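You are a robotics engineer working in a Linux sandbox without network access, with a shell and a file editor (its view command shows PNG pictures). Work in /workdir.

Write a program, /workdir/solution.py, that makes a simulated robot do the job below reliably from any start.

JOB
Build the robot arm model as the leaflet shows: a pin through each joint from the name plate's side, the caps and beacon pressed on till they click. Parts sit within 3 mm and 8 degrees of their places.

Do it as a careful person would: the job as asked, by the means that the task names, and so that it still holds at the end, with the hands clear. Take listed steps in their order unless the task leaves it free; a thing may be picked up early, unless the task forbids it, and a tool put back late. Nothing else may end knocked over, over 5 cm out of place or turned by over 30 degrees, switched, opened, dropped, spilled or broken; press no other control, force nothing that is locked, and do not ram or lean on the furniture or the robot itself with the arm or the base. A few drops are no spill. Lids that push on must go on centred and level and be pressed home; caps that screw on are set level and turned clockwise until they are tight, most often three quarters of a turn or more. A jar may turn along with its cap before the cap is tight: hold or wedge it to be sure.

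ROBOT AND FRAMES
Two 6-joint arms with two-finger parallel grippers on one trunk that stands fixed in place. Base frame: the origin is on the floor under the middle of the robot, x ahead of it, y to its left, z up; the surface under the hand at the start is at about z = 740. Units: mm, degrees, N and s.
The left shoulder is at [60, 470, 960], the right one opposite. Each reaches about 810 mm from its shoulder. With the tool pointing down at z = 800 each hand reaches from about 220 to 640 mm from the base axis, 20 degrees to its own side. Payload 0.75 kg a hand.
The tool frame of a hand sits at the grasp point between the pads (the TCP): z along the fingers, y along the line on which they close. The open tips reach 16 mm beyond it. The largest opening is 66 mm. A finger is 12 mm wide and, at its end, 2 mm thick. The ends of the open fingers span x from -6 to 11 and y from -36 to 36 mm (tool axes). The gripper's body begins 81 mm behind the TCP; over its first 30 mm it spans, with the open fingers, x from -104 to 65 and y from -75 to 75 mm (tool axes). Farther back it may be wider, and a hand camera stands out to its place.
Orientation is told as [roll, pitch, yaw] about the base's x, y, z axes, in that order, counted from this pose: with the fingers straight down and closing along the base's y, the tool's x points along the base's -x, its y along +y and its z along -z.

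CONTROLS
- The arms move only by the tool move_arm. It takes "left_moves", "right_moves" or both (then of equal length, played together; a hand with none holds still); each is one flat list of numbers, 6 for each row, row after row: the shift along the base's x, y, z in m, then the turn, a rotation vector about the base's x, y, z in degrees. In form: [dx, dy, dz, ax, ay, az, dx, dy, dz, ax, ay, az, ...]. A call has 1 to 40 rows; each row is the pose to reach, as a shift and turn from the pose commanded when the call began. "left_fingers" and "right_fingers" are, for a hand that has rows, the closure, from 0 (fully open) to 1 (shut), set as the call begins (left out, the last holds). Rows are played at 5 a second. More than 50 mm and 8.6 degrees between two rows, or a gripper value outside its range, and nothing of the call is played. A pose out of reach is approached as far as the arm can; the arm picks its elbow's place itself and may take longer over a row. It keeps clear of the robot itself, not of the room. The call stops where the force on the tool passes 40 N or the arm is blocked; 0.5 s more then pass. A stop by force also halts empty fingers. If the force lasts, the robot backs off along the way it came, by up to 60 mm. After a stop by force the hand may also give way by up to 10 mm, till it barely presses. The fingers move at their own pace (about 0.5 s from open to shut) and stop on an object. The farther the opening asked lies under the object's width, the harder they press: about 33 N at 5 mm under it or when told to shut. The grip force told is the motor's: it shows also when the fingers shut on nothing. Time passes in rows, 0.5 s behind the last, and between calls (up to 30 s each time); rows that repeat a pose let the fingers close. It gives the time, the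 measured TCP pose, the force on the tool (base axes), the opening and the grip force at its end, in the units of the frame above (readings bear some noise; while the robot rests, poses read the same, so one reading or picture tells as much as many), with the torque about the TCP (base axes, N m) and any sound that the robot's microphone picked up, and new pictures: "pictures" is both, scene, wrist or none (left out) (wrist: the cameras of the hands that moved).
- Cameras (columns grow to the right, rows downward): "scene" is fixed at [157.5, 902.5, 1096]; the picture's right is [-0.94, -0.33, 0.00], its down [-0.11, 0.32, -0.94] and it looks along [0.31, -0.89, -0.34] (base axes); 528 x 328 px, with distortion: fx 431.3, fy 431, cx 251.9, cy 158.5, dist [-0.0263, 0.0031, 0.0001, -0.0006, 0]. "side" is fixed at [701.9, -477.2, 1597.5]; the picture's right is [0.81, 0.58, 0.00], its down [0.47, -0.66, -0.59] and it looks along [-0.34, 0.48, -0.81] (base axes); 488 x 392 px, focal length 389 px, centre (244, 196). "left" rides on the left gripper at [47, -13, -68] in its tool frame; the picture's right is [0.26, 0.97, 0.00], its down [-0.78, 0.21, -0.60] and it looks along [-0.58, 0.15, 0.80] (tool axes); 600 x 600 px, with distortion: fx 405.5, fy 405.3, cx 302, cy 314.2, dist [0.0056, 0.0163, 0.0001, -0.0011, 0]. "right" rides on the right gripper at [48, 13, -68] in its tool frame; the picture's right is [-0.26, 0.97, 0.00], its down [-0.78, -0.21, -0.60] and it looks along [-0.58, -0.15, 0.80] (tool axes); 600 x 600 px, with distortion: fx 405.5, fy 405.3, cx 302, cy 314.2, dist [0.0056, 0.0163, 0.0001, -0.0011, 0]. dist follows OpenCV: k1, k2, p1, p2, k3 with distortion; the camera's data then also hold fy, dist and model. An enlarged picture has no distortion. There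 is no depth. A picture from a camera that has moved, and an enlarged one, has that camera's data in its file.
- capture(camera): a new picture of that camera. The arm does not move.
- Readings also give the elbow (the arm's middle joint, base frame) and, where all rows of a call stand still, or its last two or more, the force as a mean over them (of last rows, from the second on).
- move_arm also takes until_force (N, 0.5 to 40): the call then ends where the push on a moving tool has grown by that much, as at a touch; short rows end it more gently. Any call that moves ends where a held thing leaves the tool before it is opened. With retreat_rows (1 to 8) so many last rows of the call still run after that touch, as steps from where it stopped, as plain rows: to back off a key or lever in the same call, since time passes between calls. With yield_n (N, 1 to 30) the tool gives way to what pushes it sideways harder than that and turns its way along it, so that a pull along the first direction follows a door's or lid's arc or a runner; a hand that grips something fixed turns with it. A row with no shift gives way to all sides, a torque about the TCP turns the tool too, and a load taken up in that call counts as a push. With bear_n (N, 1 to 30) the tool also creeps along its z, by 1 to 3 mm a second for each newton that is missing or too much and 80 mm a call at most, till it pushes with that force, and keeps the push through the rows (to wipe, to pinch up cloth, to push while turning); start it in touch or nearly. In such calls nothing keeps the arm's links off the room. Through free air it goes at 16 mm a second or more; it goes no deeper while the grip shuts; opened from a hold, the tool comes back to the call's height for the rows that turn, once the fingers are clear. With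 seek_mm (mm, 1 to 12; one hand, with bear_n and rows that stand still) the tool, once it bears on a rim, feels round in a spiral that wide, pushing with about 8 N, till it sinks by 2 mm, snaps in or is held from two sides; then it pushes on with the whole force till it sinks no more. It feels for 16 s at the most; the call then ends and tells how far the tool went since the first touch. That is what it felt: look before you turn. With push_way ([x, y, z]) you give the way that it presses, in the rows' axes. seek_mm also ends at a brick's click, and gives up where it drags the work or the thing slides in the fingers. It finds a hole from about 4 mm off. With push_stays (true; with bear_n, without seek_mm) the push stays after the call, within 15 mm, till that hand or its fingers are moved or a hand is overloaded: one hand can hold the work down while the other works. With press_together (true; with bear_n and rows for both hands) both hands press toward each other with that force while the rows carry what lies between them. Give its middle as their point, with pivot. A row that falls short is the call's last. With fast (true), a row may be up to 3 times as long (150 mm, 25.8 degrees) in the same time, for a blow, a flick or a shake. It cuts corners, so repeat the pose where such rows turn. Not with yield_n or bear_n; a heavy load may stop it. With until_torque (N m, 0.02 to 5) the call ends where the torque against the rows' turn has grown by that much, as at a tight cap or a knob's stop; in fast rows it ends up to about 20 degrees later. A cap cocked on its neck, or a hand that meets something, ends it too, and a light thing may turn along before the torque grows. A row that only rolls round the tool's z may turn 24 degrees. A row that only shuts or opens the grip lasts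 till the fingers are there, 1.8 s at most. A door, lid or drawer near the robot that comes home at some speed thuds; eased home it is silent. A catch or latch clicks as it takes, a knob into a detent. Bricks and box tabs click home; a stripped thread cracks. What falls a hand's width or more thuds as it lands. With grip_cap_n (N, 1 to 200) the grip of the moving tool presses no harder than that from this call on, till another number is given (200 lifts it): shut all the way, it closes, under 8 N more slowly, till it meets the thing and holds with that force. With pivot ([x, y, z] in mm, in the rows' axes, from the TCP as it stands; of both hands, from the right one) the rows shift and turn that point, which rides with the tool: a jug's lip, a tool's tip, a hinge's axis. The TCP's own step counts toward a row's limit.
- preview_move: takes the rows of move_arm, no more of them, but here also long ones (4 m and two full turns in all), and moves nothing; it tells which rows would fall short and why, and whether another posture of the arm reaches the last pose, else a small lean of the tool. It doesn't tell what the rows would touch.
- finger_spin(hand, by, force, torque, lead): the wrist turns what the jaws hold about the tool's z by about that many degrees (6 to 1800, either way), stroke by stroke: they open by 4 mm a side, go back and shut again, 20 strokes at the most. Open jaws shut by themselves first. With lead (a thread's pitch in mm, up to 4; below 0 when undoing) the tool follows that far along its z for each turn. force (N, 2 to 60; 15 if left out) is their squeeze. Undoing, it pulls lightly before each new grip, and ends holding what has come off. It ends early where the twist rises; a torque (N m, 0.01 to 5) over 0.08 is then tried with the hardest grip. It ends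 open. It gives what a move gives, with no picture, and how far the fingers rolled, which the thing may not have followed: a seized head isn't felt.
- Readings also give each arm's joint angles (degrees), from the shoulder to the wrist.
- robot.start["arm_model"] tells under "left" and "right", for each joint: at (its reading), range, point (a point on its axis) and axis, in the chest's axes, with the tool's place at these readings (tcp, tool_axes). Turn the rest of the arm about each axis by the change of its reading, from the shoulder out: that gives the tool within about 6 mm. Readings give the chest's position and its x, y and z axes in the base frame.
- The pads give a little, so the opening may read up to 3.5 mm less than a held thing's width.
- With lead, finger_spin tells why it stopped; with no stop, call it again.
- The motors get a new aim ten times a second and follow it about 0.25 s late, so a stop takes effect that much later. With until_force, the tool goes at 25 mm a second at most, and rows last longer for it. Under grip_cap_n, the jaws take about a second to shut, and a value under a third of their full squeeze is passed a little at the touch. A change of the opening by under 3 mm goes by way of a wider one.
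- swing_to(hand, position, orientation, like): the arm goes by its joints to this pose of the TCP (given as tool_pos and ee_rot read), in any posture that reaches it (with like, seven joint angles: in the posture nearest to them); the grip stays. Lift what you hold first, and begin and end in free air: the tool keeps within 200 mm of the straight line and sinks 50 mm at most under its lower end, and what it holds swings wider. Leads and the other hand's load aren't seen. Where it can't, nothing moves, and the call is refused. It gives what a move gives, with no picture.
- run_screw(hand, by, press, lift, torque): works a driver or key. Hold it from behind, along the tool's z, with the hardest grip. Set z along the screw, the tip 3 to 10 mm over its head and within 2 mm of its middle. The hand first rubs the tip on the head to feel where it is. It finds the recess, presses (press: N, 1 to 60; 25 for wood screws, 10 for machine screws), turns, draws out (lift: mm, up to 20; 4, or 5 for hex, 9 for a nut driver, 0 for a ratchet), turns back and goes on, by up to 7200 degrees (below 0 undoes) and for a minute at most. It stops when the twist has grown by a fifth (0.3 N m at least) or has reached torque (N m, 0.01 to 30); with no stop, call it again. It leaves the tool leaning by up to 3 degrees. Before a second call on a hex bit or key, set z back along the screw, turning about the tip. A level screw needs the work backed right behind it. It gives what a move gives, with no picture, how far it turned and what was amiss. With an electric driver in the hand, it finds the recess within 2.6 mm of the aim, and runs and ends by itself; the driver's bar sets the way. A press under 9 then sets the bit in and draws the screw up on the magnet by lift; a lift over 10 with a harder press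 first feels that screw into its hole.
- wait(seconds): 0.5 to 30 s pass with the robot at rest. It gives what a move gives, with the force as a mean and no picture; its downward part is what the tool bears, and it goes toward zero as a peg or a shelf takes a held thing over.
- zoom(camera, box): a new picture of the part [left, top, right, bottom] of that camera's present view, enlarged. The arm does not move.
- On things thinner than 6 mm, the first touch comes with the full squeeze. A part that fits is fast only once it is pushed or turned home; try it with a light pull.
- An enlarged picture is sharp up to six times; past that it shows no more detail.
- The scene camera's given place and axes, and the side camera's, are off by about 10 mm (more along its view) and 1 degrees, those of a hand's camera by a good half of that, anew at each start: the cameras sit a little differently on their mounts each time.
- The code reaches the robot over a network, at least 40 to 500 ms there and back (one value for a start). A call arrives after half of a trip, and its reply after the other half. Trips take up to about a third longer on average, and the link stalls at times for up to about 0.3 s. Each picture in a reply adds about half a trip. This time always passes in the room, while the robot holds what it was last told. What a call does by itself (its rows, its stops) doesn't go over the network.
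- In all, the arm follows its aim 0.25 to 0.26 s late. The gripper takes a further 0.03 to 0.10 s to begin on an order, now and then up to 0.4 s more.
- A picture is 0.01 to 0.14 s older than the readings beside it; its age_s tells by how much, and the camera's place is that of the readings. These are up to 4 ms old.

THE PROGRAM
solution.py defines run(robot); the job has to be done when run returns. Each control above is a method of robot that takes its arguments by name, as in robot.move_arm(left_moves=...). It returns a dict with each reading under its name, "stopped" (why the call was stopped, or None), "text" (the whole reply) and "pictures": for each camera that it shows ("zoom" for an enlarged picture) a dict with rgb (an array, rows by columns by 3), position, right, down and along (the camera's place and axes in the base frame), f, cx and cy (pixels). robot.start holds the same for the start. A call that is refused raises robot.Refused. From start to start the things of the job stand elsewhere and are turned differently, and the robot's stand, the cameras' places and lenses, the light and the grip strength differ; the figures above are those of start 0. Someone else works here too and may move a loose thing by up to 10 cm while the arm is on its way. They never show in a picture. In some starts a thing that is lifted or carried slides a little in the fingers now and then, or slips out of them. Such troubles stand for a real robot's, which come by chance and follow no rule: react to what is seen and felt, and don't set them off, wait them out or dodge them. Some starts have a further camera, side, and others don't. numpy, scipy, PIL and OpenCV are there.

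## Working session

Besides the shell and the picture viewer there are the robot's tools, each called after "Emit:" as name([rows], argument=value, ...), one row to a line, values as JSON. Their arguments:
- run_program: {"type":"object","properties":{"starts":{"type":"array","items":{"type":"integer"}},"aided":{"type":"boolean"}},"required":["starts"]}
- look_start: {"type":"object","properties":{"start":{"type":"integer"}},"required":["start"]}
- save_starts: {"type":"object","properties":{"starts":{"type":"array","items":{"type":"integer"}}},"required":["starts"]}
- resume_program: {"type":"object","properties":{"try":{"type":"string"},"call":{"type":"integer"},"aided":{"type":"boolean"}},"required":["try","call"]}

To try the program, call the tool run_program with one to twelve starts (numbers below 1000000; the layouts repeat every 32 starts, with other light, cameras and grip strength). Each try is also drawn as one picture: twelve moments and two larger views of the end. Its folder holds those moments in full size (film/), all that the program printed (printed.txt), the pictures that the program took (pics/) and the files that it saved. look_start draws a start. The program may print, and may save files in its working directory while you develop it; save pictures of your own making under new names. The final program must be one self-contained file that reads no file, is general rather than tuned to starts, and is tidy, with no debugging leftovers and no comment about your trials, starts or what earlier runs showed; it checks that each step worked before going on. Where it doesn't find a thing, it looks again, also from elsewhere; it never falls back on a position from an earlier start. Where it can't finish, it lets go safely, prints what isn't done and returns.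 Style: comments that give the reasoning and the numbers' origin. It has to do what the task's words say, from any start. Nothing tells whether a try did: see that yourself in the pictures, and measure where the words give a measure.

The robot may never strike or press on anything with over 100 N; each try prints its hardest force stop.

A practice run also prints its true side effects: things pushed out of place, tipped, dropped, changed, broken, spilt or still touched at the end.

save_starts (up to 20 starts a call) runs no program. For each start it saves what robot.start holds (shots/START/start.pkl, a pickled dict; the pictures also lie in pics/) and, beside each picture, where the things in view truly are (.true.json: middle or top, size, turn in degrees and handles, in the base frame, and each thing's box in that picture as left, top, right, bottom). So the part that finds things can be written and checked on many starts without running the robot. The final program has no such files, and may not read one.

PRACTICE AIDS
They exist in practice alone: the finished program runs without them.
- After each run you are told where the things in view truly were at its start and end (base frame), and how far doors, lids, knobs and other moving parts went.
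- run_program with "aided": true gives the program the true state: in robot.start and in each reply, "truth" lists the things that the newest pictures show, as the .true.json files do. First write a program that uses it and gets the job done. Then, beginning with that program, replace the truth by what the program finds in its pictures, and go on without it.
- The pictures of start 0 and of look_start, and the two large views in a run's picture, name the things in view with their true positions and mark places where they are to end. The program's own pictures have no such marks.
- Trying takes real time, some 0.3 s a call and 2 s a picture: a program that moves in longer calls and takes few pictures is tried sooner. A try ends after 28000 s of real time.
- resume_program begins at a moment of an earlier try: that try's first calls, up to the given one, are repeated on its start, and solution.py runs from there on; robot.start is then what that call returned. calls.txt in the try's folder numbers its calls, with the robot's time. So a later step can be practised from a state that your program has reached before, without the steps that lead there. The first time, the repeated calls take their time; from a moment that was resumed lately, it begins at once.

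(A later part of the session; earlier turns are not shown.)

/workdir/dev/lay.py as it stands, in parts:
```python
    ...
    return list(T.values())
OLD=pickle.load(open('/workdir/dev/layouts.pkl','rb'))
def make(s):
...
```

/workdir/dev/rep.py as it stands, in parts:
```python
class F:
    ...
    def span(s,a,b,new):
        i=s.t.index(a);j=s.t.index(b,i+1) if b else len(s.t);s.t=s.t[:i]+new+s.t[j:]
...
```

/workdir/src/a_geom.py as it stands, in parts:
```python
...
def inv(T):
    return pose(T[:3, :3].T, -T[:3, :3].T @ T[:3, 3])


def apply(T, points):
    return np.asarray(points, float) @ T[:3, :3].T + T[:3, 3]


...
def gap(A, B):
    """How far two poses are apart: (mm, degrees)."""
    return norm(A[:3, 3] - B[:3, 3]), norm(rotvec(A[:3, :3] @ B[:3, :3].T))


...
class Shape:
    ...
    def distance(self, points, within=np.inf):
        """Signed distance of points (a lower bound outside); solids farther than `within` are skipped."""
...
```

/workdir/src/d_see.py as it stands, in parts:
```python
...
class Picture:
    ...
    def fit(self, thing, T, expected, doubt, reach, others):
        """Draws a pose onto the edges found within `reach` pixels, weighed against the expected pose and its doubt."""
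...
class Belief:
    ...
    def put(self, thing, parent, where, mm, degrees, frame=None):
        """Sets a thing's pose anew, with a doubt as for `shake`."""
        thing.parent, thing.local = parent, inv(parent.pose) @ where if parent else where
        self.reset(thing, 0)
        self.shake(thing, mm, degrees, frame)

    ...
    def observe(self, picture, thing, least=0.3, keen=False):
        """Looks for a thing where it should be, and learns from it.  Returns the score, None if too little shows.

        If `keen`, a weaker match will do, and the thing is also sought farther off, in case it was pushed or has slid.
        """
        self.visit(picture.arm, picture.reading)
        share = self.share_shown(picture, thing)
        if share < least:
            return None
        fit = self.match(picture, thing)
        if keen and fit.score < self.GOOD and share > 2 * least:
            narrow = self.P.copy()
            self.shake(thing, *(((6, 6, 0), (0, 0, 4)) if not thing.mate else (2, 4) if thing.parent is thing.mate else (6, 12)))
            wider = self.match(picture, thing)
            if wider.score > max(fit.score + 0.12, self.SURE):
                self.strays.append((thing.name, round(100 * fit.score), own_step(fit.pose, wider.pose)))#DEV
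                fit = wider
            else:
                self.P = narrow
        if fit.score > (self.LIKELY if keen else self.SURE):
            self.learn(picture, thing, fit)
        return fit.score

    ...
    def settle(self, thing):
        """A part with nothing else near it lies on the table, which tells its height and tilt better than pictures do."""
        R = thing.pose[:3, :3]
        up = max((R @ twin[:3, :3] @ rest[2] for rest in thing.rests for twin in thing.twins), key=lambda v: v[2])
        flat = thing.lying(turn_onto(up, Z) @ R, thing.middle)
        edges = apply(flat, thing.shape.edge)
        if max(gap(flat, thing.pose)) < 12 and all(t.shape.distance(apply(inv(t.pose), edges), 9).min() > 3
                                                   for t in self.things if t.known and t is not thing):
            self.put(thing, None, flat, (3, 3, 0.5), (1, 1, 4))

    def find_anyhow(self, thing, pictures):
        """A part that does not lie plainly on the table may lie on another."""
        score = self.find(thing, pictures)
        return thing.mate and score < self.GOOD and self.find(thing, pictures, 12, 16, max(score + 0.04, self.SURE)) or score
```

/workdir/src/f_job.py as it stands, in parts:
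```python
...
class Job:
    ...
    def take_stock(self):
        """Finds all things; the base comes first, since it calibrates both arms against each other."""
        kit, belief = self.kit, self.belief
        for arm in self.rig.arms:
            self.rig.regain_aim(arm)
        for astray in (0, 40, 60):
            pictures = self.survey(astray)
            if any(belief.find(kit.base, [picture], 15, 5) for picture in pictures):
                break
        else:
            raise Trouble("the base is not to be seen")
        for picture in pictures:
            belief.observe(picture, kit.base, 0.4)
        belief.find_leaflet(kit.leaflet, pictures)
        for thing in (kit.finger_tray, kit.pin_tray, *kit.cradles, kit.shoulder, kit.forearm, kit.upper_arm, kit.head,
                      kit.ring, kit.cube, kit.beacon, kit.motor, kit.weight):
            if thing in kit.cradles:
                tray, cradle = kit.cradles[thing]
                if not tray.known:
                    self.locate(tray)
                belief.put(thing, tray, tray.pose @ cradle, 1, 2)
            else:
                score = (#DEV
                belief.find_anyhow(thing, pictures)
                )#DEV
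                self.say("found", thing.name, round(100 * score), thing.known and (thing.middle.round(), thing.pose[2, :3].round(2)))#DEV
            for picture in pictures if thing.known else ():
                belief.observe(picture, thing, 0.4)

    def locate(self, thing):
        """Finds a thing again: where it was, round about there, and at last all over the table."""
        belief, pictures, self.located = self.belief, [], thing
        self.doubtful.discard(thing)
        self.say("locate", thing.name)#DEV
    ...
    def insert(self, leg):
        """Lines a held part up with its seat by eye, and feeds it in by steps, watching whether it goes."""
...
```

```bash
cd /workdir && cat src/c_arm.py; cat dev/s1.py dev/wrap.py
```

```text
from b_parts import *


# ----------------------------------------------------------------------------
# The arms.  Link lengths and ranges are those of robot.start["arm_model"].
# ----------------------------------------------------------------------------

UPPER_LINK, FORE_LINK, HAND_LINK = np.array([59.5, 0, 300]), 300.0, 199.7
OPEN = 66.0
PAD = 2.5   # the pads' middle, along the tool's x
# Ranges in use: inside the joints' own, and clear of the stretched elbow (11.2) and the straight wrist (0).
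LOWEST, HIGHEST = np.array([-100, -60, 21, -168, 9, -169]), np.array([100, 68.5, 160, 168, 120, 169])
# A finger in tool axes, y counted from its pad outward; fitted to the hand cameras' pictures of it.
FINGER = np.array([(8.81, -0.12, 17.67), (8.81, 1.55, 17.67), (-1.12, -0.12, 16.74), (-1.12, 1.55, 16.74),
                   (20.3, 6.41, -42.52), (20.3, 29.48, -42.52), (-24.24, 6.41, -46.7), (-24.24, 29.48, -46.7)])
# The fingers' rail, the wrist, the motor's housing and the camera: spans in tool axes, and a size of ball to fill them with.
HAND_BODY = [((-30, 30), (-75, 75), (-115, -81), 15), ((-35, 35), (-35, 35), (-225, -115), 30),
             ((-104, -30), (-25, 25), (-160, -95), 18), ((30, 66), (-35, 35), (-110, -58), 13)]


def fingers_at(width):
    return [(FINGER + (0, width / 2, 0)) * (1, s, 1) for s in (1, -1)]


class Trouble(Exception):
    """A step did not go as meant."""


def spins(axis, degrees):
    """Rotation matrices about y (axis 1) or z (axis 2) for an array of angles."""
    a = np.radians(degrees)
    i, j = (2, 0) if axis == 1 else (0, 1)
    R = np.zeros(np.shape(a) + (3, 3))
    R[..., axis, axis], R[..., i, i], R[..., j, j], R[..., j, i], R[..., i, j] = 1, np.cos(a), np.cos(a), np.sin(a), -np.sin(a)
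    return R


def squared_up(R):
    U, _, V = np.linalg.svd(R)
    return U @ V


class Arm:
    """One arm: its geometry, where it truly is, and what its friction is doing."""

    def __init__(self, name):
        self.name = name
        self.side = s = 1 if name == "left" else -1
        self.signs = np.array([-s, 1, 1, -s, 1, -s])
        self.shoulder = np.array([60, 470 * s, 960])
        # The camera's place on the hand by design; each start's own is found from the fingers in its picture.
        self.design_mount = pose(squared_up(np.c_[[.256 * s, .967, 0], [-.776, .205 * s, -.597], [-.577, .152 * s, .802]]),
                                 (47.3, -12.5 * s, -68))
        self.mount = self.design_mount
        self.offsets = np.zeros(6)   # true joint angles less their readings
        self.usual = np.zeros(6)     # the part of the offsets that is the same in all postures
        self.white = None            # gains that take the colour cast out of this hand's pictures
        self.jaws = Thing(name + " jaws", Shape(fingers_at(OPEN + 0.1), spacing=1), ("black",))
        self.chain = [self]
        self.reading, self.width, self.force = None, OPEN, np.zeros(3)
        self.aim = None              # the joint angles commanded, None when unknown
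        self.way = np.zeros(6)       # per joint, -1 to 1: on which side of its friction the command stands
        self.trim = np.zeros((2, 6))
        self.held = None
        self.opening = OPEN          # how far the fingers have room to open where they are
        self.way_out = None          # the pose to which the hand backs out of a tight place

    def frames(self, q):
        """Elbow, wrist and tool pose for (arrays of) joint angles."""
        q = np.asarray(q, float)
        upper = spins(2, q[..., 0]) @ spins(1, q[..., 1])
        fore = upper @ spins(1, q[..., 2])
        elbow = self.shoulder + upper @ UPPER_LINK
        wrist = elbow + fore[..., 2] * FORE_LINK
        T = np.zeros(q.shape[:-1] + (4, 4))
        T[..., :3, :3] = fore @ spins(2, q[..., 3]) @ spins(1, q[..., 4]) @ spins(2, q[..., 5])
        T[..., :3, 3], T[..., 3, 3] = wrist + T[..., :3, 2] * HAND_LINK, 1
        return elbow, wrist, T

    def tool_at(self, q):
        return self.frames(q)[2]

    def joints_for(self, T, leeway=0.0):
        """True joint angles for (arrays of) tool poses, and how awkward each is (inf: out of range by over `leeway`)."""
        w = T[..., :3, 3] - T[..., :3, 2] * HAND_LINK - self.shoulder
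        link, crank = norm(UPPER_LINK), math.atan2(UPPER_LINK[0], UPPER_LINK[2])
        cos = np.clip((norm(w) ** 2 - link ** 2 - FORE_LINK ** 2) / (2 * link * FORE_LINK), -1, 1)
        bend = np.arccos(cos)
        lean = np.arctan2(norm(w[..., :2]), w[..., 2]) - np.arctan2(FORE_LINK * np.sin(bend), link + FORE_LINK * cos)
        waist = np.arctan2(w[..., 1], w[..., 0])
        M = np.swapaxes(spins(2, np.degrees(waist)) @ spins(1, np.degrees(lean + bend)), -1, -2) @ T[..., :3, :3]
        q = np.degrees(np.stack([waist, lean - crank, bend + crank, np.arctan2(M[..., 1, 2], M[..., 0, 2]),
                                 np.arccos(np.clip(M[..., 2, 2], -1, 1)), np.arctan2(M[..., 2, 1], -M[..., 2, 0])], -1))
        room = np.minimum(q - self.offsets - LOWEST, HIGHEST - q + self.offsets)
        awkward = (np.clip(1 - room / (10, 8, 25, 60, 22, 15), 0, 1) ** 2).sum(-1) * 4
        return q, np.where(room.min(-1) > -leeway, awkward, np.inf)

    def own_steps(self, q):
        """Steps of the tool in its own axes, for a degree of each joint."""
        T, *others = self.tool_at(q + 0.01 * np.eye(7, 6, -1))
        return np.array([own_step(T, other) for other in others]).T / 0.01

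    @property
    def q(self):
        return self.reading + self.offsets

    @property
    def tool(self):
        return self.tool_at(self.q)

    pose = tool

    @property
    def pads(self):
        return self.tool @ shift(PAD, 0, 10)

    def read(self, reply):
        self.width, self.force = reply[self.name + "_width"], np.array(reply[self.name + "_contact_force"])
        self.reading = np.delete(reply[self.name + "_joint angles"], 2) * self.signs
        # The angles are told to 0.1 degree, up to 1 mm at the tool: the pose reading gives the finer digits.
        R = Rotation.from_euler("xyz", reply[self.name + "_ee_rot"], degrees=True).as_matrix() * (-1, 1, -1)
        miss, J = own_step(self.tool_at(self.reading), pose(R, reply[self.name + "_tool_pos"])), self.own_steps(self.reading)
        self.reading = self.reading + np.linalg.solve(J.T @ J + np.eye(6), J.T @ miss)

    def lead(self, q, way):
        """By how much the command has to stand ahead of the joints to move them in the given ways.

        Each joint sags under its load, and friction is a dead band about that.  The shoulder's is by far the
        widest: some 20 mm at the tool.  The figures are fitted to free moves; `trim` follows this robot's own.
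        """
        elbow, wrist, tool = self.frames(q + 0.01 * np.eye(7, 6, -1))
        height = 1.3 * elbow[:, 2] + 3.05 * wrist[:, 2] + tool[:, 2, 3] - 7 * tool[:, 2, 0]
        load = (height[1:] - height[0]) / 0.01
        band = (0.13, 0.405 + 0.0187 * abs(load[1]), 0.375, 0.115, 0.17, 0.16) + self.trim[1]
        return load * (0, 0.036, 0.019, 0.132, 0.065, 1.08) + self.trim[0] + way * band

    def learn_friction(self, travel):
        """Only a joint that has just slid tells of its friction, and as each move bears 0.6 mm of noise, little at a time."""
        miss = np.clip(self.aim - self.reading - self.lead(self.q, self.way), -0.6, 0.6)
        self.trim = self.trim + (travel * self.way > 0.5) * miss * (0.01, 0.06, 0.02, 0.01, 0.01, 0.01) * [np.ones(6), self.way]

    def commands(self, path):
        """Commands that make the joints follow a path.  A joint turns back only where that is worth it."""
        rows, turned_at = [], self.q
        for q in path:
            travel = q - turned_at
            going = (travel * self.way > 0) | (np.abs(travel) > (0.04, 0.06, 0.1, 0.1, 0.1, 0.1))
            self.way, turned_at = np.where(going, np.sign(travel), self.way), np.where(going, q, turned_at)
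            rows.append(q - self.offsets + self.lead(q, self.way))
        return rows


class Rig:
    """The link to the robot."""

    def __init__(self, robot):
        self.robot = robot
        self.left, self.right = self.arms = Arm("left"), Arm("right")
        self.clicks = 0
        self.note(robot.start)

    def other(self, arm):
        return self.right if arm is self.left else self.left

    def note(self, reply):
        for arm in self.arms:
            arm.read(reply)
        self.clicks += any(word in reply["text"].partition("heard:")[2][:80] for word in ("snap", "click"))
        return reply

    def regain_aim(self, arm):
        """Rows count from the commanded pose, which is unknown at the start and after a stop; a swing sets it."""
        arm.way = np.zeros(6)
        aim = arm.reading + arm.lead(arm.q, arm.way)
        T = arm.tool_at(aim)
        angles = Rotation.from_matrix(T[:3, :3] * (-1, 1, -1)).as_euler("xyz", degrees=True)
        try:
            self.note(self.robot.swing_to(hand=arm.name, position=T[:3, 3].tolist(), orientation=angles.tolist(),
                                          like=np.insert(aim * arm.signs, 2, 0).tolist()))
        except self.robot.Refused:
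            pass   # the aim is near enough for `trim` to take up the rest
        arm.aim = aim

    def send(self, arm, commands, width=None, free=True):
        """Play joint commands; `width` is the opening to take as they begin, `free` that nothing is touched."""
        aims, before = [arm.aim], arm.reading
        for command in commands:
            tools = arm.tool_at(np.linspace(aims[-1], command, 9))
            mm, degrees = 8 * np.max([gap(A, B) for A, B in zip(tools, tools[1:])], axis=0)
            aims += list(np.linspace(aims[-1], command, int(max(mm / 46, degrees / 8)) + 2)[1:])
        for first in range(1, len(aims), 40):
            start = arm.tool_at(arm.aim)
            rows = [np.r_[(T - start)[:3, 3] / 1000, rotvec(T @ inv(start))] for T in arm.tool_at(aims[first:first + 40])]
            order = {arm.name + "_moves": np.ravel(rows).tolist()}
            if width is not None:
                order[arm.name + "_fingers"] = float(np.clip(1 - width / OPEN, 0, 1))
            reply = self.note(self.robot.move_arm(**order))
            arm.aim = aims[first:first + 40][-1]
            if reply["stopped"] or "commanded pose is now" in reply["text"]:
                for either in self.arms:
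                    self.regain_aim(either)
                raise Trouble(f"the {arm.name} arm was stopped: {reply['stopped'] or 'out of reach'}")
        if free:
            arm.learn_friction(arm.reading - before)

    def follow(self, arm, path, width=None, free=True):
        commands = arm.commands(path)
        self.send(arm, commands + commands[-1:], width, free)

    def travel(self, arm, corners, width=None):
        """At full pace through a series of joint angles, easing in and out."""
        first, last = corners[1] - corners[0], corners[-2] - corners[-1]
        eased = [corners[-1] + last * min(share, share * 12 / (norm(last) + 1e-6)) for share in (0.4, 0.2, 0.07, 0)]
        self.follow(arm, [corners[0] + first * min(0.2, 2 / (norm(first) + 1e-6)), *corners[1:-1], *eased], width)

    def trace(self, arm, poses, free):
        path, awkward = arm.joints_for(np.array(poses), 5)
        if np.abs(np.diff([arm.q, *path], axis=0)).max() > 25 or np.isinf(awkward[-1]):
            raise Trouble(f"the {arm.name} arm cannot go straight there")
        self.follow(arm, path, free=free)

    def line(self, arm, goal, pace=8.0, start=None, free=True):
        """Straight to a pose at about `pace` mm a row, easing off at the end; from `start`, if the hand is a little off it."""
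        start = arm.tool if start is None else start
        mm, degrees = gap(start, goal)
        shares = np.sin(np.linspace(0, math.pi / 2, int(max(mm / pace, degrees / 4) * 1.3) + 3))
        self.trace(arm, [between(start, goal, share) for share in shares], free)

    def wiggle(self, arm, start, goal, radius):
        """Slowly along a line, circling round it: so a part works its way in where it would stick on a chamfer."""
        across = turn_onto(Z, (goal - start)[:3, 3])
        shares = np.linspace(0, 1, int(1.5 * gap(start, goal)[0]) + 7)
        self.trace(arm, [moved(between(start, goal, share), across @ rot(Z, 60 * k) @ X * radius * min(1, 8 * share, 5 - 5 * share))
                         for k, share in enumerate(shares)], False)

    def grip(self, arm, width):
        """Open or shut the fingers with the arm standing still."""
        arm.way = arm.way * np.where(np.abs(arm.way) == 1, (1, 0.7, 0.7, 1, 1, 1), 1)
        self.send(arm, [arm.reading + arm.lead(arm.q, arm.way)] * 4, width, free=False)
RESUME = "/workdir/runs/034_start3/ck/98.pkl"; MAXSHAKE = 3; MAXCALL = 230
def script(job):
    if not RESUME: job.take_stock()
    job.build(); job.stand_clear(); job.say('DONE')
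import pickle, time, os, traceback

np.set_printoptions(precision=1, suppress=True, linewidth=200)
class Proxy:
    def __init__(s, robot, n=0): s.r, s.n, s.t, s.truth, s.start, s.Refused, s.log = robot, n, 0, None, robot.start, robot.Refused, open('replies.txt', 'w')
    def __getattr__(s, name):
        f = getattr(s.r, name)
        def call(**k):
            s.n += 1
            r = f(**k); s.t = r.get('t') or s.t; s.truth = r.get('truth') or s.truth; s.reply = r
            print(s.n, name, {a: (b if np.isscalar(b) else len(b) // 6) for a, b in k.items()}, ' | '.join(l for l in r['text'].split('\n') if not l.startswith(('chest', 'left_elbow', 'right_elbow', 'truth')))[:1100] if name != 'zoom' else '', file=s.log, flush=True)
            return r
        return call
ARMF = 'mount offsets usual white aim way trim opening way_out'.split()
class Dev(Job):
    def __init__(s, robot):
        s.px = Proxy(robot); s.out = open('log.txt', 'w'); os.makedirs('ov', exist_ok=True); os.makedirs('ck', exist_ok=True)
        if RESUME:
            S = pickle.load(open(RESUME, 'rb')); s.px.start = {**robot.start, 'pictures': S['shots']}
        Job.__init__(s, s.px)
        if RESUME: s.load(S); s.px.n = S['n']
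        send = s.rig.send; s.sends = open('sends.pkl', 'wb')
        def logged(arm, commands, width=None, free=True, **k):
            b, tr, a0 = arm.reading, arm.trim, arm.aim; r = send(arm, commands, width, free, **k)
            pickle.dump(dict(n=s.px.n, arm=arm.name, aim0=a0, cmds=np.array(commands), before=b, after=arm.reading, way=arm.way, trim=tr, free=free, held=arm.held and arm.held.name, offsets=arm.offsets, by=traceback.extract_stack()[-3].name + '/' + traceback.extract_stack()[-2].name), s.sends); s.sends.flush()
            return r
        s.rig.send = logged
    def say(s, *w): print(f'{s.px.n} {s.px.t:.0f}s', *[round(x, 1) if isinstance(x, (float, np.floating)) else x for x in w], file=s.out, flush=True)
    def state(s):
        A = s.rig.arms
        return dict(n=s.px.n, P=s.belief.P.copy(), things={t.name: (t.parent and t.parent.name, t.local) for t in s.kit.things + [a.jaws for a in A]},
                    arms={a.name: ({f: getattr(a, f) for f in ARMF}, a.held and a.held.name, s.belief.posture[a], a in s.parked, a.reading, a.width) for a in A},
                    shots={k: {**v, 'rgb': None} for k, v in s.px.start['pictures'].items()}, extra={k: [t.name for t in getattr(s, k)] for k in ('doubtful', 'unclicked')}, placed=s.base_placed, path=s.planner.base_path, rests={t.name: t.rests for t in s.kit.parts}, rng=RANDOM.bit_generator.state)
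    def load(s, S):
        N = {t.name: t for t in s.kit.things + list(s.rig.arms) + [a.jaws for a in s.rig.arms]}; s.belief.P = S['P'].astype(float)
        for n, (p, l) in S['things'].items(): N[n].parent, N[n].local = N.get(p), l
        for n, (f, h, q, pk, rd, w) in S['arms'].items():
            a = N[n]; a.__dict__.update(f); a.held = N.get(h); s.belief.posture[a] = q
            if pk: s.parked.add(a)
        for n, v in S.get('rests', {}).items(): N[n].rests = v
        for k, v in S['extra'].items(): setattr(s, k, {N[n] for n in v})
        s.base_placed, s.planner.base_path, RANDOM.bit_generator.state = S['placed'], S['path'], S['rng']
    def step(s, part, shaken):
        s.save(part.name + ' shaken' * shaken); s.shakes = getattr(s, 'shakes', 0) + shaken
        if s.shakes > MAXSHAKE or s.px.n > MAXCALL or os.path.exists('/workdir/STOP'): raise RuntimeError('dev stop')
    def save(s, tag):
        pickle.dump(s.state(), open(f'ck/{s.px.n}.pkl', 'wb')); s.say('CHECKPOINT', tag, f'cpu {time.process_time():.0f}')
    def picture(s, arm, round_about=None):
        S = s.state(); p = Job.picture(s, arm, round_about); shot = s.px.reply['pictures']['zoom']
        S['P'] = S['P'].astype(np.float32); S.update(arm=arm.name, shot={**shot, 'rgb': None}, truth=s.px.truth)
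        pickle.dump(S, open(f'ov/{s.px.n}.pkl', 'wb'))
        return p
    def study(s, p, *wanted):
        r = Job.study(s, p, *wanted); p, sc = s.last; arm = p.arm
        s.say('   look', arm.name[0], ' '.join(f"{'*' * (t in wanted)}{''.join(w[:3] for w in t.name.split())}:{v and round(v * 100)}" for t, v in sc.items() if v is not None or t in wanted))
        s.draw(p, sc)
        while s.belief.strays: s.say('stray', *s.belief.strays.pop(0))
        return r
    def draw(s, p, things):
        im = p.rgb.copy()
        for t in things:
            if t.known and s.belief.share_shown(p, t) > 0:
                T = p.expects(t)
                u, v = np.round(p.edges(t, T, s.belief.in_the_way(p, t, T), 400)[1]).astype(int).T
                im[v, u] = im[v + 1, u] = im[v, u + 1] = (255, 0, 255)
        cv2.imwrite(f'ov/{s.px.n}.jpg', im[..., ::-1], [1, 92])
def run(robot):
    job = Dev(robot)
    try: script(job)
    except Exception:
        job.say(traceback.format_exc()[-1500:]); print(traceback.format_exc()[-80:])
    job.save('end')
```

```bash
cd /workdir && cat src/b_parts.py
```

```text
from a_geom import *


# ----------------------------------------------------------------------------
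# The kit.  All sizes are measured by fitting these shapes to enlarged pictures.
# Every part goes to its seat along its own -z.  In the base's frame x runs from
# the post to the cube's pocket, and the name plate's side is -y.
# ----------------------------------------------------------------------------

TABLE = 740.0
CHEEK = 13.4   # half the width of a fork, outside
HOLE = 4.5     # radius of the pin holes


def peg(x, y, z0, z1):
    return lathed([(4, z0), (4, z1 - 1.2), (2.8, z1)], (x, y))


def tongue(x, z0, z1):
    """The 22 x 14 mm end that goes into a fork, chamfered at z1."""
    return np.vstack([box(11, 7, (z0, z1 - math.copysign(2.5, z1 - z0))), box(9, 5, (z1, z1))]) + (x, 0, 0)


def through(x, z, half):
    return [((x, s * half, z), (0, s, 0), HOLE) for s in (-1, 1)]


def fork(z, way):
    """Solids and bores of a fork with its hole at height z, open upward (way 1) or downward (-1)."""
    back = z - 23 * way
    cheek = np.vstack([arc(17, 0, 180 * way, (0, z)), [(-17, back), (17, back)]])
    solids = [plate(cheek, 7.4 * s, CHEEK * s) for s in (-1, 1)] + [box(11.4, 7.4, (back, z - 18 * way))]
    solids += [box((11.4 * s, 17 * s), 7.4, (back, z + 2 * way)) for s in (-1, 1)]
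    return solids, through(0, z, CHEEK)


def pocket(centre, inner, zs, lead, wall=2.9):
    """Like a fence, with a lead-in at the top."""
    (a, b), at, (z0, z1) = inner, np.r_[centre, 0], zs
    cut = ((0, z0), (0, z1 - lead), (lead, z1), (wall, z1), (wall, z0))
    return [at + [(x, s * (b + u), z) for x in (-a - wall, a + wall) for u, z in cut] for s in (-1, 1)] + \
           [at + [(s * (a + u), y, z) for y in (-b - lead, b + lead) for u, z in cut] for s in (-1, 1)]


def base_shape():
    return Shape([slab(rounded((-61.8, 132.2), (-58, 42), 14), 0, 14), lathed([(24, 14), (24, 22.5), (22.5, 24)]),
                  np.vstack([box(10, 10, (24, 38)), box(8, 8, (40, 40))]), peg(-42, -40, 14, 23)]
                 + pocket((109.4, 0), (11.5, 11.5), (14, 20), 1.5) + pocket((62.2, -46.1), (30.6, 3), (14, 22), 1.2), spacing=2.5)


def ring_shape():
    inner, outer = arc(24.6, 0, 360), arc(29, 0, 360)
    return Shape([slab(np.vstack([inner[i:i + 2], outer[i:i + 2]]), 0, 10) for i in range(36)], spacing=2.5)


def shoulder_shape():
    solids, bores = fork(40, 1)
    return Shape(solids + [lathed([(27, 0), (27, 17)]), slab(rounded((-55, -15), (-13, 13), 4), 0, 17), peg(-41, 0, 17, 29)], bores)


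def upper_arm_shape():
    end = np.vstack([tongue(10, -37.6, -64), plate([(-1, -34)], -7, 7)])
    beam = plate([(21, -37.6), (-1, -34), (-21, 37.6), (1, 34)], -7, 7)
    return Shape([end, end * (-1, 1, -1), beam], through(10, -46, 7) + through(-10, 46, 7))


def forearm_shape():
    solids, bores = fork(0, -1)
    solids += [box((-50, -17), 10, (6.2, 15)), peg(-37.1, 0, 15, 27), tongue(88.1, -8, 14),
               plate([(17, 0), (17, 22), (68.2, -8), (64, -28)], -7, 7),
               plate([(68.2, -8), (64, -28), (93.1, -28), (99.1, -22), (99.1, -8)], -7, 7)]
    return Shape(solids, bores + through(88.1, -4, 7))


def head_shape():
    solids, bores = fork(0, -1)
    solids += [box((17, 63), (7.4 * s, CHEEK * s), (3.2, 13.9)) for s in (-1, 1)]
    solids += [box(xs, 7.4, (3.2, 13.9)) for xs in ((17, 25.5), (34.5, 47.5), (56.5, 63))]
    return Shape(solids, bores)


def finger_tray_shape():
    across = pose(rot(Z, 90))
    solids = [slab(rounded((-93.7, 50.5), (-26, 211), 6), 0, 6)] + fence((-63.7, 175), (7.4, 11.4), 3.3, (6, 27))
    solids += [apply(across, tongue(0, 6, top)) + (x, y, 0) for x, y, top in ((-63.7, 72.6, 48), (21, 145, 60))]
    return Shape(solids + fence((-26.5, 0), (8.6, 5.7), 1.8, (6, 28)) + fence((26.5, 0), (8.6, 5.7), 1.8, (6, 28)), spacing=4)


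def pin_tray_shape():
    cradle = [box((2, 7.5), 8, (6, 16))] + [box(xs, (9.5 * s, 11.8 * s), (6, 9)) for xs in ((-22, -14), (51, 63)) for s in (-1, 1)]
    solids = [slab(rounded((-35.5, 84.5), (-132, 84), 6), 0, 6)] + [solid + (0, y, 0) for solid in cradle for y in (-48, 0, 48)]
    return Shape(solids + fence((24.5, -102), (30.6, 3), 3, (6, 14)), spacing=4)


def leaflet_shape():
    """An A3 sheet leaning back by 30 degrees, with its stand behind it and some millimetres to spare."""
    return Shape([plate([(-8, 0), (148, 270), (180, 0)], -224, 224)], spacing=20)


class Thing:
    """A thing on the table, and where it is taken to be."""

    def __init__(self, name, shape, colours, rests=(np.eye(3),), twins=(Z, 1), holds=(), steady=1):
        self.name, self.shape, self.colours = name, shape, colours
        self.rests, self.steady = rests, steady   # how it can lie, but for its heading; in the first so many it may be laid down
        self.falls = ()   # its own directions that can point up after a fall, besides those of its rests
        axis, count = twins
        self.twins = np.array([pose(rot(axis, 360 * k / count)) for k in range(count)])   # turns that leave it the same
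        self.round = count > 4
        self.holds = holds   # (point between the pads, line on which they close, width there, how much worse than the best)
        self.parent, self.local = None, None   # the thing or hand that carries it (None: the table), and its pose there
        self.goes_on(None, None, 0)

    def goes_on(self, mate, seat, depth, tip=(0, 0, 0)):
        """Its seat in the mate's frame, how far short of the seat the two can first touch, and its own point that does."""
        self.mate, self.seat, self.depth, self.tip = mate, seat, depth, np.array(tip)
        return self

    @property
    def known(self):
        return self.local is not None

    @property
    def pose(self):
        return self.parent.pose @ self.local if self.parent else self.local

    @property
    def chain(self):
        """Itself and all that carries it."""
        return [self] + (self.parent.chain if self.parent else [])

    @property
    def middle(self):
        return apply(self.pose, self.shape.middle)

    @property
    def goal(self):
        return self.mate.pose @ self.seat

    @property
    def short(self):
        """How far it is from its seat, along its way there."""
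        return (inv(self.goal) @ self.pose)[2, 3]

    def lying(self, R, spot):
        """Its pose when it lies on the table, turned by R, with its middle over a spot."""
        x, y = np.asarray(spot)[:2] - (R @ self.shape.middle)[:2]
        return pose(R, (x, y, TABLE - (self.shape.corners @ R[2]).min()))

    def allow_any_rest(self):
        self.rests, self.falls = self.rests + tuple(turn_onto(up, Z) for up in self.falls), ()

    def twin_near(self, where, like):
        """Of the poses that are the same as `where` for this thing, the one turned most like `like`."""
        if self.round:
            return pose(turn_onto(like[:3, 2], where[:3, 2]) @ like[:3, :3], where[:3, 3])
        return min(where @ self.twins, key=lambda T: gap(T, like)[1])


class Kit:
    """All things of the job, and the seats that the leaflet gives them."""

    def __init__(self):
        def drum(name, shape, colours, height, width, rests=(np.eye(3),), steady=1):
            return Thing(name, shape, colours, rests, (Z, 24), [((0, 0, height), Y, width, 0)], steady)

        flat, flipped, sides = np.eye(3), rot(X, 180), (rot(X, 90), rot(X, -90))
        self.base = Thing("base", base_shape(), ("slate",),
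                          holds=[((0, 0, 32), X, 20, 0), ((0, 0, 32), Y, 20, 0)] + [((0, 0, 21), rot(Z, a) @ X, 48, 1) for a in (30, 60, 120, 150)])
        self.finger_tray = Thing("finger tray", finger_tray_shape(), ("grey",))
        self.pin_tray = Thing("pin tray", pin_tray_shape(), ("grey",))
        self.leaflet = Thing("leaflet", leaflet_shape(), ("paper",))

        self.ring = drum("ring", ring_shape(), ("mint",), 7.5, 58).goes_on(self.base, shift(z=14), 26)
        self.cube = Thing("cube", Shape([box(10.9, 10.9, (0.1, 21.9))], spacing=1), ("yellow",), twins=(Z, 4),
                          holds=[((0, 0, 16.5), Y, 22, 0)]).goes_on(self.base, shift(109.4, 0, 14), 6)
        self.shoulder = Thing("shoulder", shoulder_shape(), ("green",),
                              holds=[((0, 0, 33), Y, 2 * CHEEK, 0), ((0, 0, 33), X, 34, 0)]
                              + [((0, 0, 11), rot(Z, a) @ Y, 54, 1.5) for a in (-40, -20, 20, 40)]).goes_on(self.base, shift(z=24), 16)
        socket = [((0, 0, 0), -Z, 4.6)]
        self.motor = drum("motor", Shape([lathed([(12.1, 0), (12.1, 24)]), domed(12, 24, 29, 1.8)], socket, 1), ("black", "steel"), 17, 24)
        self.motor.goes_on(self.shoulder, shift(-41, 0, 17), 12)
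        beam = rot(Y, -15.6)
        self.upper_arm = Thing("upper arm", upper_arm_shape(), ("cream",), sides, (Y, 2),
                               [(beam @ (0, y, z), beam @ X, 20.2, z / 40) for y in (-2, 2) for z in (0, 20)]
                               + [((-10, y, 49), X, 22, 1.5) for y in (-2, 2)], 2)
        self.upper_arm.goes_on(self.shoulder, shift(-10, 0, 86), 35, (10, 0, -64))
        self.forearm = Thing("forearm", forearm_shape(), ("green",), (rot(Y, -10),) + sides,
                             holds=[((6, 0, 12), Y, 2 * CHEEK, 0), ((32, 0, 3), Y, 14, 0.5), ((38, 0, -1.4), rot(Y, 30.6) @ Z, 19, 1.5),
                                    ((88.1, 0, 3), X, 22, 4)], steady=3)
        self.forearm.goes_on(self.upper_arm, shift(-10, 0, 46), 35, (0, 0, -17))
        self.weight = drum("counterweight", Shape([lathed([(10, 0), (10, 14)])], socket + [((0, 0, 14), Z, 4.6)], 1), ("steel",), 10.5, 20)
        self.weight.goes_on(self.forearm, shift(-37.1, 0, 15), 12)
        self.head = Thing("gripper head", head_shape(), ("cream",), (rot(Y, 18),) + sides + (flipped, flipped @ rot(Y, -11)),
                          holds=[((5, 0, 11), Y, 2 * CHEEK, 0), ((41, 0, 8.5), Y, 2 * CHEEK, 1), ((41, 0, 8.5), Z, 10.7, 1.5),
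                                 ((0, 0, 21), X, 34, 3)], steady=4)
        self.head.goes_on(self.forearm, shift(88.1, 0, -4), 35, (0, 0, -17))
        finger = Shape([box(5.9, 11.9, (0, 9.9)), np.vstack([box(4, 7, (0, -39)), box(2, 4, (-47, -47))])], spacing=1)
        holds = [((x, 0, 7), Y, 24, abs(x)) for x in (-3, 0, 3)] + [((0, 0, 7), X, 12, 0), ((0, 0, -16), X, 8, 1), ((0, 0, -17), Y, 14, 1)]
        self.fingers = [Thing(name, finger, ("orange",), (rot(Y, 87),), (Z, 2), holds)
                        .goes_on(self.head, shift(x, 0, 13.9), 47, (0, 0, -47)) for name, x in (("inner finger", 30), ("outer finger", 52))]
        self.beacon = drum("beacon", Shape([lathed([(10, 0), (10, 9)]), domed(9.9, 9, 27, 7.6)], socket, 1), ("red", "black"), 14, 20)
        self.beacon.goes_on(self.base, shift(-42, -40, 14), 9)
        sign = Shape([slab(rounded((-2.5, 2.5), (0, 30), 1.1), -30, 30)[:, [2, 0, 1]]])   # lettered on both faces
        self.name_plate = Thing("name plate", sign, ("green",), sides[1:], (Z, 2),
                                [((0, 0, 23), Y, 5, 0)] + [((0, y, 25), X, 60, abs(y)) for y in (-6.5, 0, 6.5)])
        self.name_plate.goes_on(self.base, shift(62.2, -46.1, 14), 8)

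        pin = Shape([lathed([(11, 8), (11, 0)]), lathed([(4, 0), (4, -27), (3, -28)]),
                     lathed([(3, -28), (3, -33.5), (2, -35)])], spacing=1)
        cap = Shape([domed(11, 0, 11, 1.4)], [((0, 0, 0), -Z, 3.4)], 1)
        self.pins, self.caps = [], []
        for joint, outer, z in (("shoulder", self.shoulder, 40), ("elbow", self.forearm, 0), ("wrist", self.head, 0)):
            self.pins.append(drum(joint + " pin", pin, ("black",), 7, 22, (rot(X, 77),)))
            self.pins[-1].goes_on(outer, pose(rot(X, 90), (0, -CHEEK, z)), 35, (0, 0, -35))
            self.caps.append(drum(joint + " cap", cap, ("blue",), 7, 22, (flat, sides[0], flipped), 2))
            self.caps[-1].holds.append(((0, 0, 9), Y, 22, 1))
            self.caps[-1].goes_on(outer, pose(rot(X, -90), (0, 28 - CHEEK, z - 0.3)), 7)   # a pin lies low in its hole

        # The faces of each part's hull that have its centre of mass over them.
        self.shoulder.falls = (-93, 25, -27), (-93, -25, -27), (27, 92, -29), (27, -92, -29), (59, 0, -81)
        self.upper_arm.falls, self.forearm.falls, self.motor.falls = [(98, 0, 20)], [(-11, 0, -99)], (X, -Z)
        self.weight.falls = self.head.falls = self.beacon.falls = [X]
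        for part in self.pins + self.fingers:
            part.falls = [-Z] + [(0, 99, 12)] * (part in self.fingers)

        joints = list(zip(self.pins, self.caps))
        self.parts = [self.ring, self.cube, self.shoulder, self.motor, self.upper_arm, *joints[0], self.forearm, *joints[1],
                      self.weight, self.head, *joints[2], *self.fingers, self.beacon, self.name_plate]   # in the leaflet's order
        self.cap_of, self.pin_of = dict(joints), dict(zip(self.caps, self.pins))
        self.things = [self.base, self.finger_tray, self.pin_tray, self.leaflet, *self.parts]
        # Where the trays keep their parts.
        self.cradles = {self.name_plate: (self.pin_tray, pose(rot(Z, 180), (24.5, -102, 6)))}
        for k in range(3):
            self.cradles[self.pins[k]] = (self.pin_tray, pose(rot(Y, -90), (-13.5, 48 * k - 48, 17)))
            self.cradles[self.caps[k]] = (self.pin_tray, pose(rot(Y, 90), (51.3, 48 * k - 48, 17)))
        for k in range(2):
            self.cradles[self.fingers[k]] = (self.finger_tray, pose(rot(Z, 90), (53 * k - 26.5, 0, 53)))
```

```bash
cd /workdir && cat > /tmp/e.py <<'EOF'
import sys; sys.path.insert(0,'/workdir/dev')
from rep import F
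with F('src/d_see.py') as r:
    r("""        if keen and fit.score < self.GOOD and share > 2 * least:
""","""        # A small part matches something nearly anywhere, so it takes more to believe that one has strayed.
        content, gain = (self.SURE, 0.2) if thing.mate else (self.GOOD, 0.12)
        if keen and fit.score < content and share > 2 * least:
""")
    r("max(fit.score + 0.12, self.SURE)","max(fit.score + gain, self.SURE)")
    r.span("""        if max(gap(flat, thing.pose)) < 12 and all(""","""    def find_anyhow""","""        limit = 35 if all(t.known for t in self.things if t.mate) else 12   # else it may lie on a part that is not found yet
        if max(gap(flat, thing.pose)) < limit and all(t.shape.distance(apply(inv(t.pose), edges), 9).min() > 3
                                                      for t in self.things if t.known and t is not thing):
            self.put(thing, None, flat, (3, 3, 0.5), (1, 1, 4))

""")
with F('src/f_job.py') as r:
    r("""                belief.observe(picture, thing, 0.4)

    def locate""","""                belief.observe(picture, thing, 0.4)
        for part in kit.parts:
            if part.known and not part.parent:
                belief.settle(part)

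    def locate""")
EOF
cat dev/rep.py; python /tmp/e.py; sed -n '/def settle/,$p' src/d_see.py; cat dev/v1.py; cat dev/v3.py | head -40
```

```text
class F:
    def __init__(s,p): s.p='/workdir/'+p;s.t=open(s.p).read()
    def __enter__(s): return s
    def __call__(s,a,b):
        if s.t.count(a)!=1: print('!!!! NO UNIQUE MATCH',s.t.count(a),a[:80])
        else: s.t=s.t.replace(a,b)
    def span(s,a,b,new):
        i=s.t.index(a);j=s.t.index(b,i+1) if b else len(s.t);s.t=s.t[:i]+new+s.t[j:]
    def __exit__(s,*a): open(s.p,'w').write(s.t)
    def settle(self, thing):
        """A part with nothing else near it lies on the table, which tells its height and tilt better than pictures do."""
        R = thing.pose[:3, :3]
        up = max((R @ twin[:3, :3] @ rest[2] for rest in thing.rests for twin in thing.twins), key=lambda v: v[2])
        flat = thing.lying(turn_onto(up, Z) @ R, thing.middle)
        edges = apply(flat, thing.shape.edge)
        limit = 35 if all(t.known for t in self.things if t.mate) else 12   # else it may lie on a part that is not found yet
        if max(gap(flat, thing.pose)) < limit and all(t.shape.distance(apply(inv(t.pose), edges), 9).min() > 3
                                                      for t in self.things if t.known and t is not thing):
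            self.put(thing, None, flat, (3, 3, 0.5), (1, 1, 4))

    def find_anyhow(self, thing, pictures):
        """A part that does not lie plainly on the table may lie on another."""
        score = self.find(thing, pictures)
        return thing.mate and score < self.GOOD and self.find(thing, pictures, 12, 16, max(score + 0.04, self.SURE)) or score
from h import *
pal=dict(paper=(230,230,230),steel=(170,170,170),grey=(200,200,220),black=(0,0,0),slate=(80,100,160),cream=(255,240,150),green=(0,160,60),mint=(150,255,220),yellow=(255,200,0),orange=(255,110,0),red=(255,0,0),blue=(0,60,255))
ims=[]
for r in RUNS[:6]:
    arms,P,tr=survey_data(r);print(r,[a.white for a in arms])
    for p in (P[6],P[-3]):
        im=np.full_like(p.rgb,(90,50,30))
        for c,v in pal.items(): im[p.coloured(Thing('',None,(c,)))>0]=v
        ims+=[p.rgb,im]
sheet(ims,cols=6,size=320)
from v2 import *
import d_see
def visit(self,arm,reading):
    keep=math.exp(-norm(reading-self.posture[arm])/40);self.posture[arm]=reading;now,usual=self.slot[arm],self.slot[arm,"usual"]
    arm.offsets=keep*arm.offsets+(1-keep)*arm.usual
    self.P[now]=keep*self.P[now]+(1-keep)*self.P[usual];self.P[:,now]=keep*self.P[:,now]+(1-keep)*self.P[:,usual];self.P[now,now]+=(1-keep**2)*.6**2*np.eye(6)
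Belief.visit=visit
out={}
for r in RUNS:
    arms,P,tr=survey_data(r);kit=Kit();B=Belief(kit,arms)
    for p,e in zip(P,pickle.load(open(r+'/log.pkl','rb'))):
        a=p.arm;T=pose(squared_up(np.c_[e['shot']['right'],e['shot']['down'],e['shot']['along']]),e['shot']['position'])@inv(a.design_mount);p.reading=a.joints_for(T)[0]
    for a in arms: B.observe([p for p in P if p.arm is a][0],a.jaws);a.m0=a.mount
    for p in P: p.blank_fingers()
    ts=[]
    for t in (kit.base,kit.shoulder,kit.ring,kit.cube,kit.motor,kit.weight,kit.name_plate,kit.fingers[0]):
        x=[x for x in tr if NM[t.name if t.name in NM else 'finger'] in x['name']][0];R=rot(Z,x['yaw']);B.put(t,None,pose(R,np.array(x['centre'])-R@t.shape.middle),(.3,.3,.3),(.05,.05,.3));ts.append(t)
    for k in range(3):
      rows=[]
      for p in P:
        o=sorted(ts,key=lambda t:-B.share_shown(p,t)*t.shape.radius);sc=[B.observe(p,t,.3) or 0 for t in o]
        rows.append((p.arm.name,p.reading,p.pose,sum(s>.45 for s in sc),B.P[B.slot[p.arm],B.slot[p.arm]].copy(),p.arm.offsets.copy(),p.arm.mount))
      if k==0:
        for t in (kit.finger_tray,kit.pin_tray,kit.forearm,kit.upper_arm,kit.head):
            if B.find(t,P): ts.append(t)
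    out[r]=rows;print(r,[x[3] for x in rows],[own_step(a.m0,a.mount) for a in arms])
    if r in RUNS[3:6]: print(np.array([x[5] for x in rows]).T)
pickle.dump(out,open('/tmp/cal2.pkl','wb'))
print(np.array([np.sqrt(np.diag(x[4])) for x in rows]).T);print(np.array([x[1] for x in rows]).T.round())
```

```bash
cd /workdir && rm -f STOP; df -h . | tail -1; du -sh runs; dev/go - 0 7 1700
```

```text
/dev/vda        252G  4.8G   77G   6% /
3.2G	runs
RESUME = None; MAXSHAKE = 7; MAXCALL = 1700
2307 lines
attr? belief strays
attr? self LIKELY
attr? self SURE
attr? self strays
attr? self trial
attr? self GOOD
attr? belief LIKELY
attr? belief SURE
unused __getattr__
```

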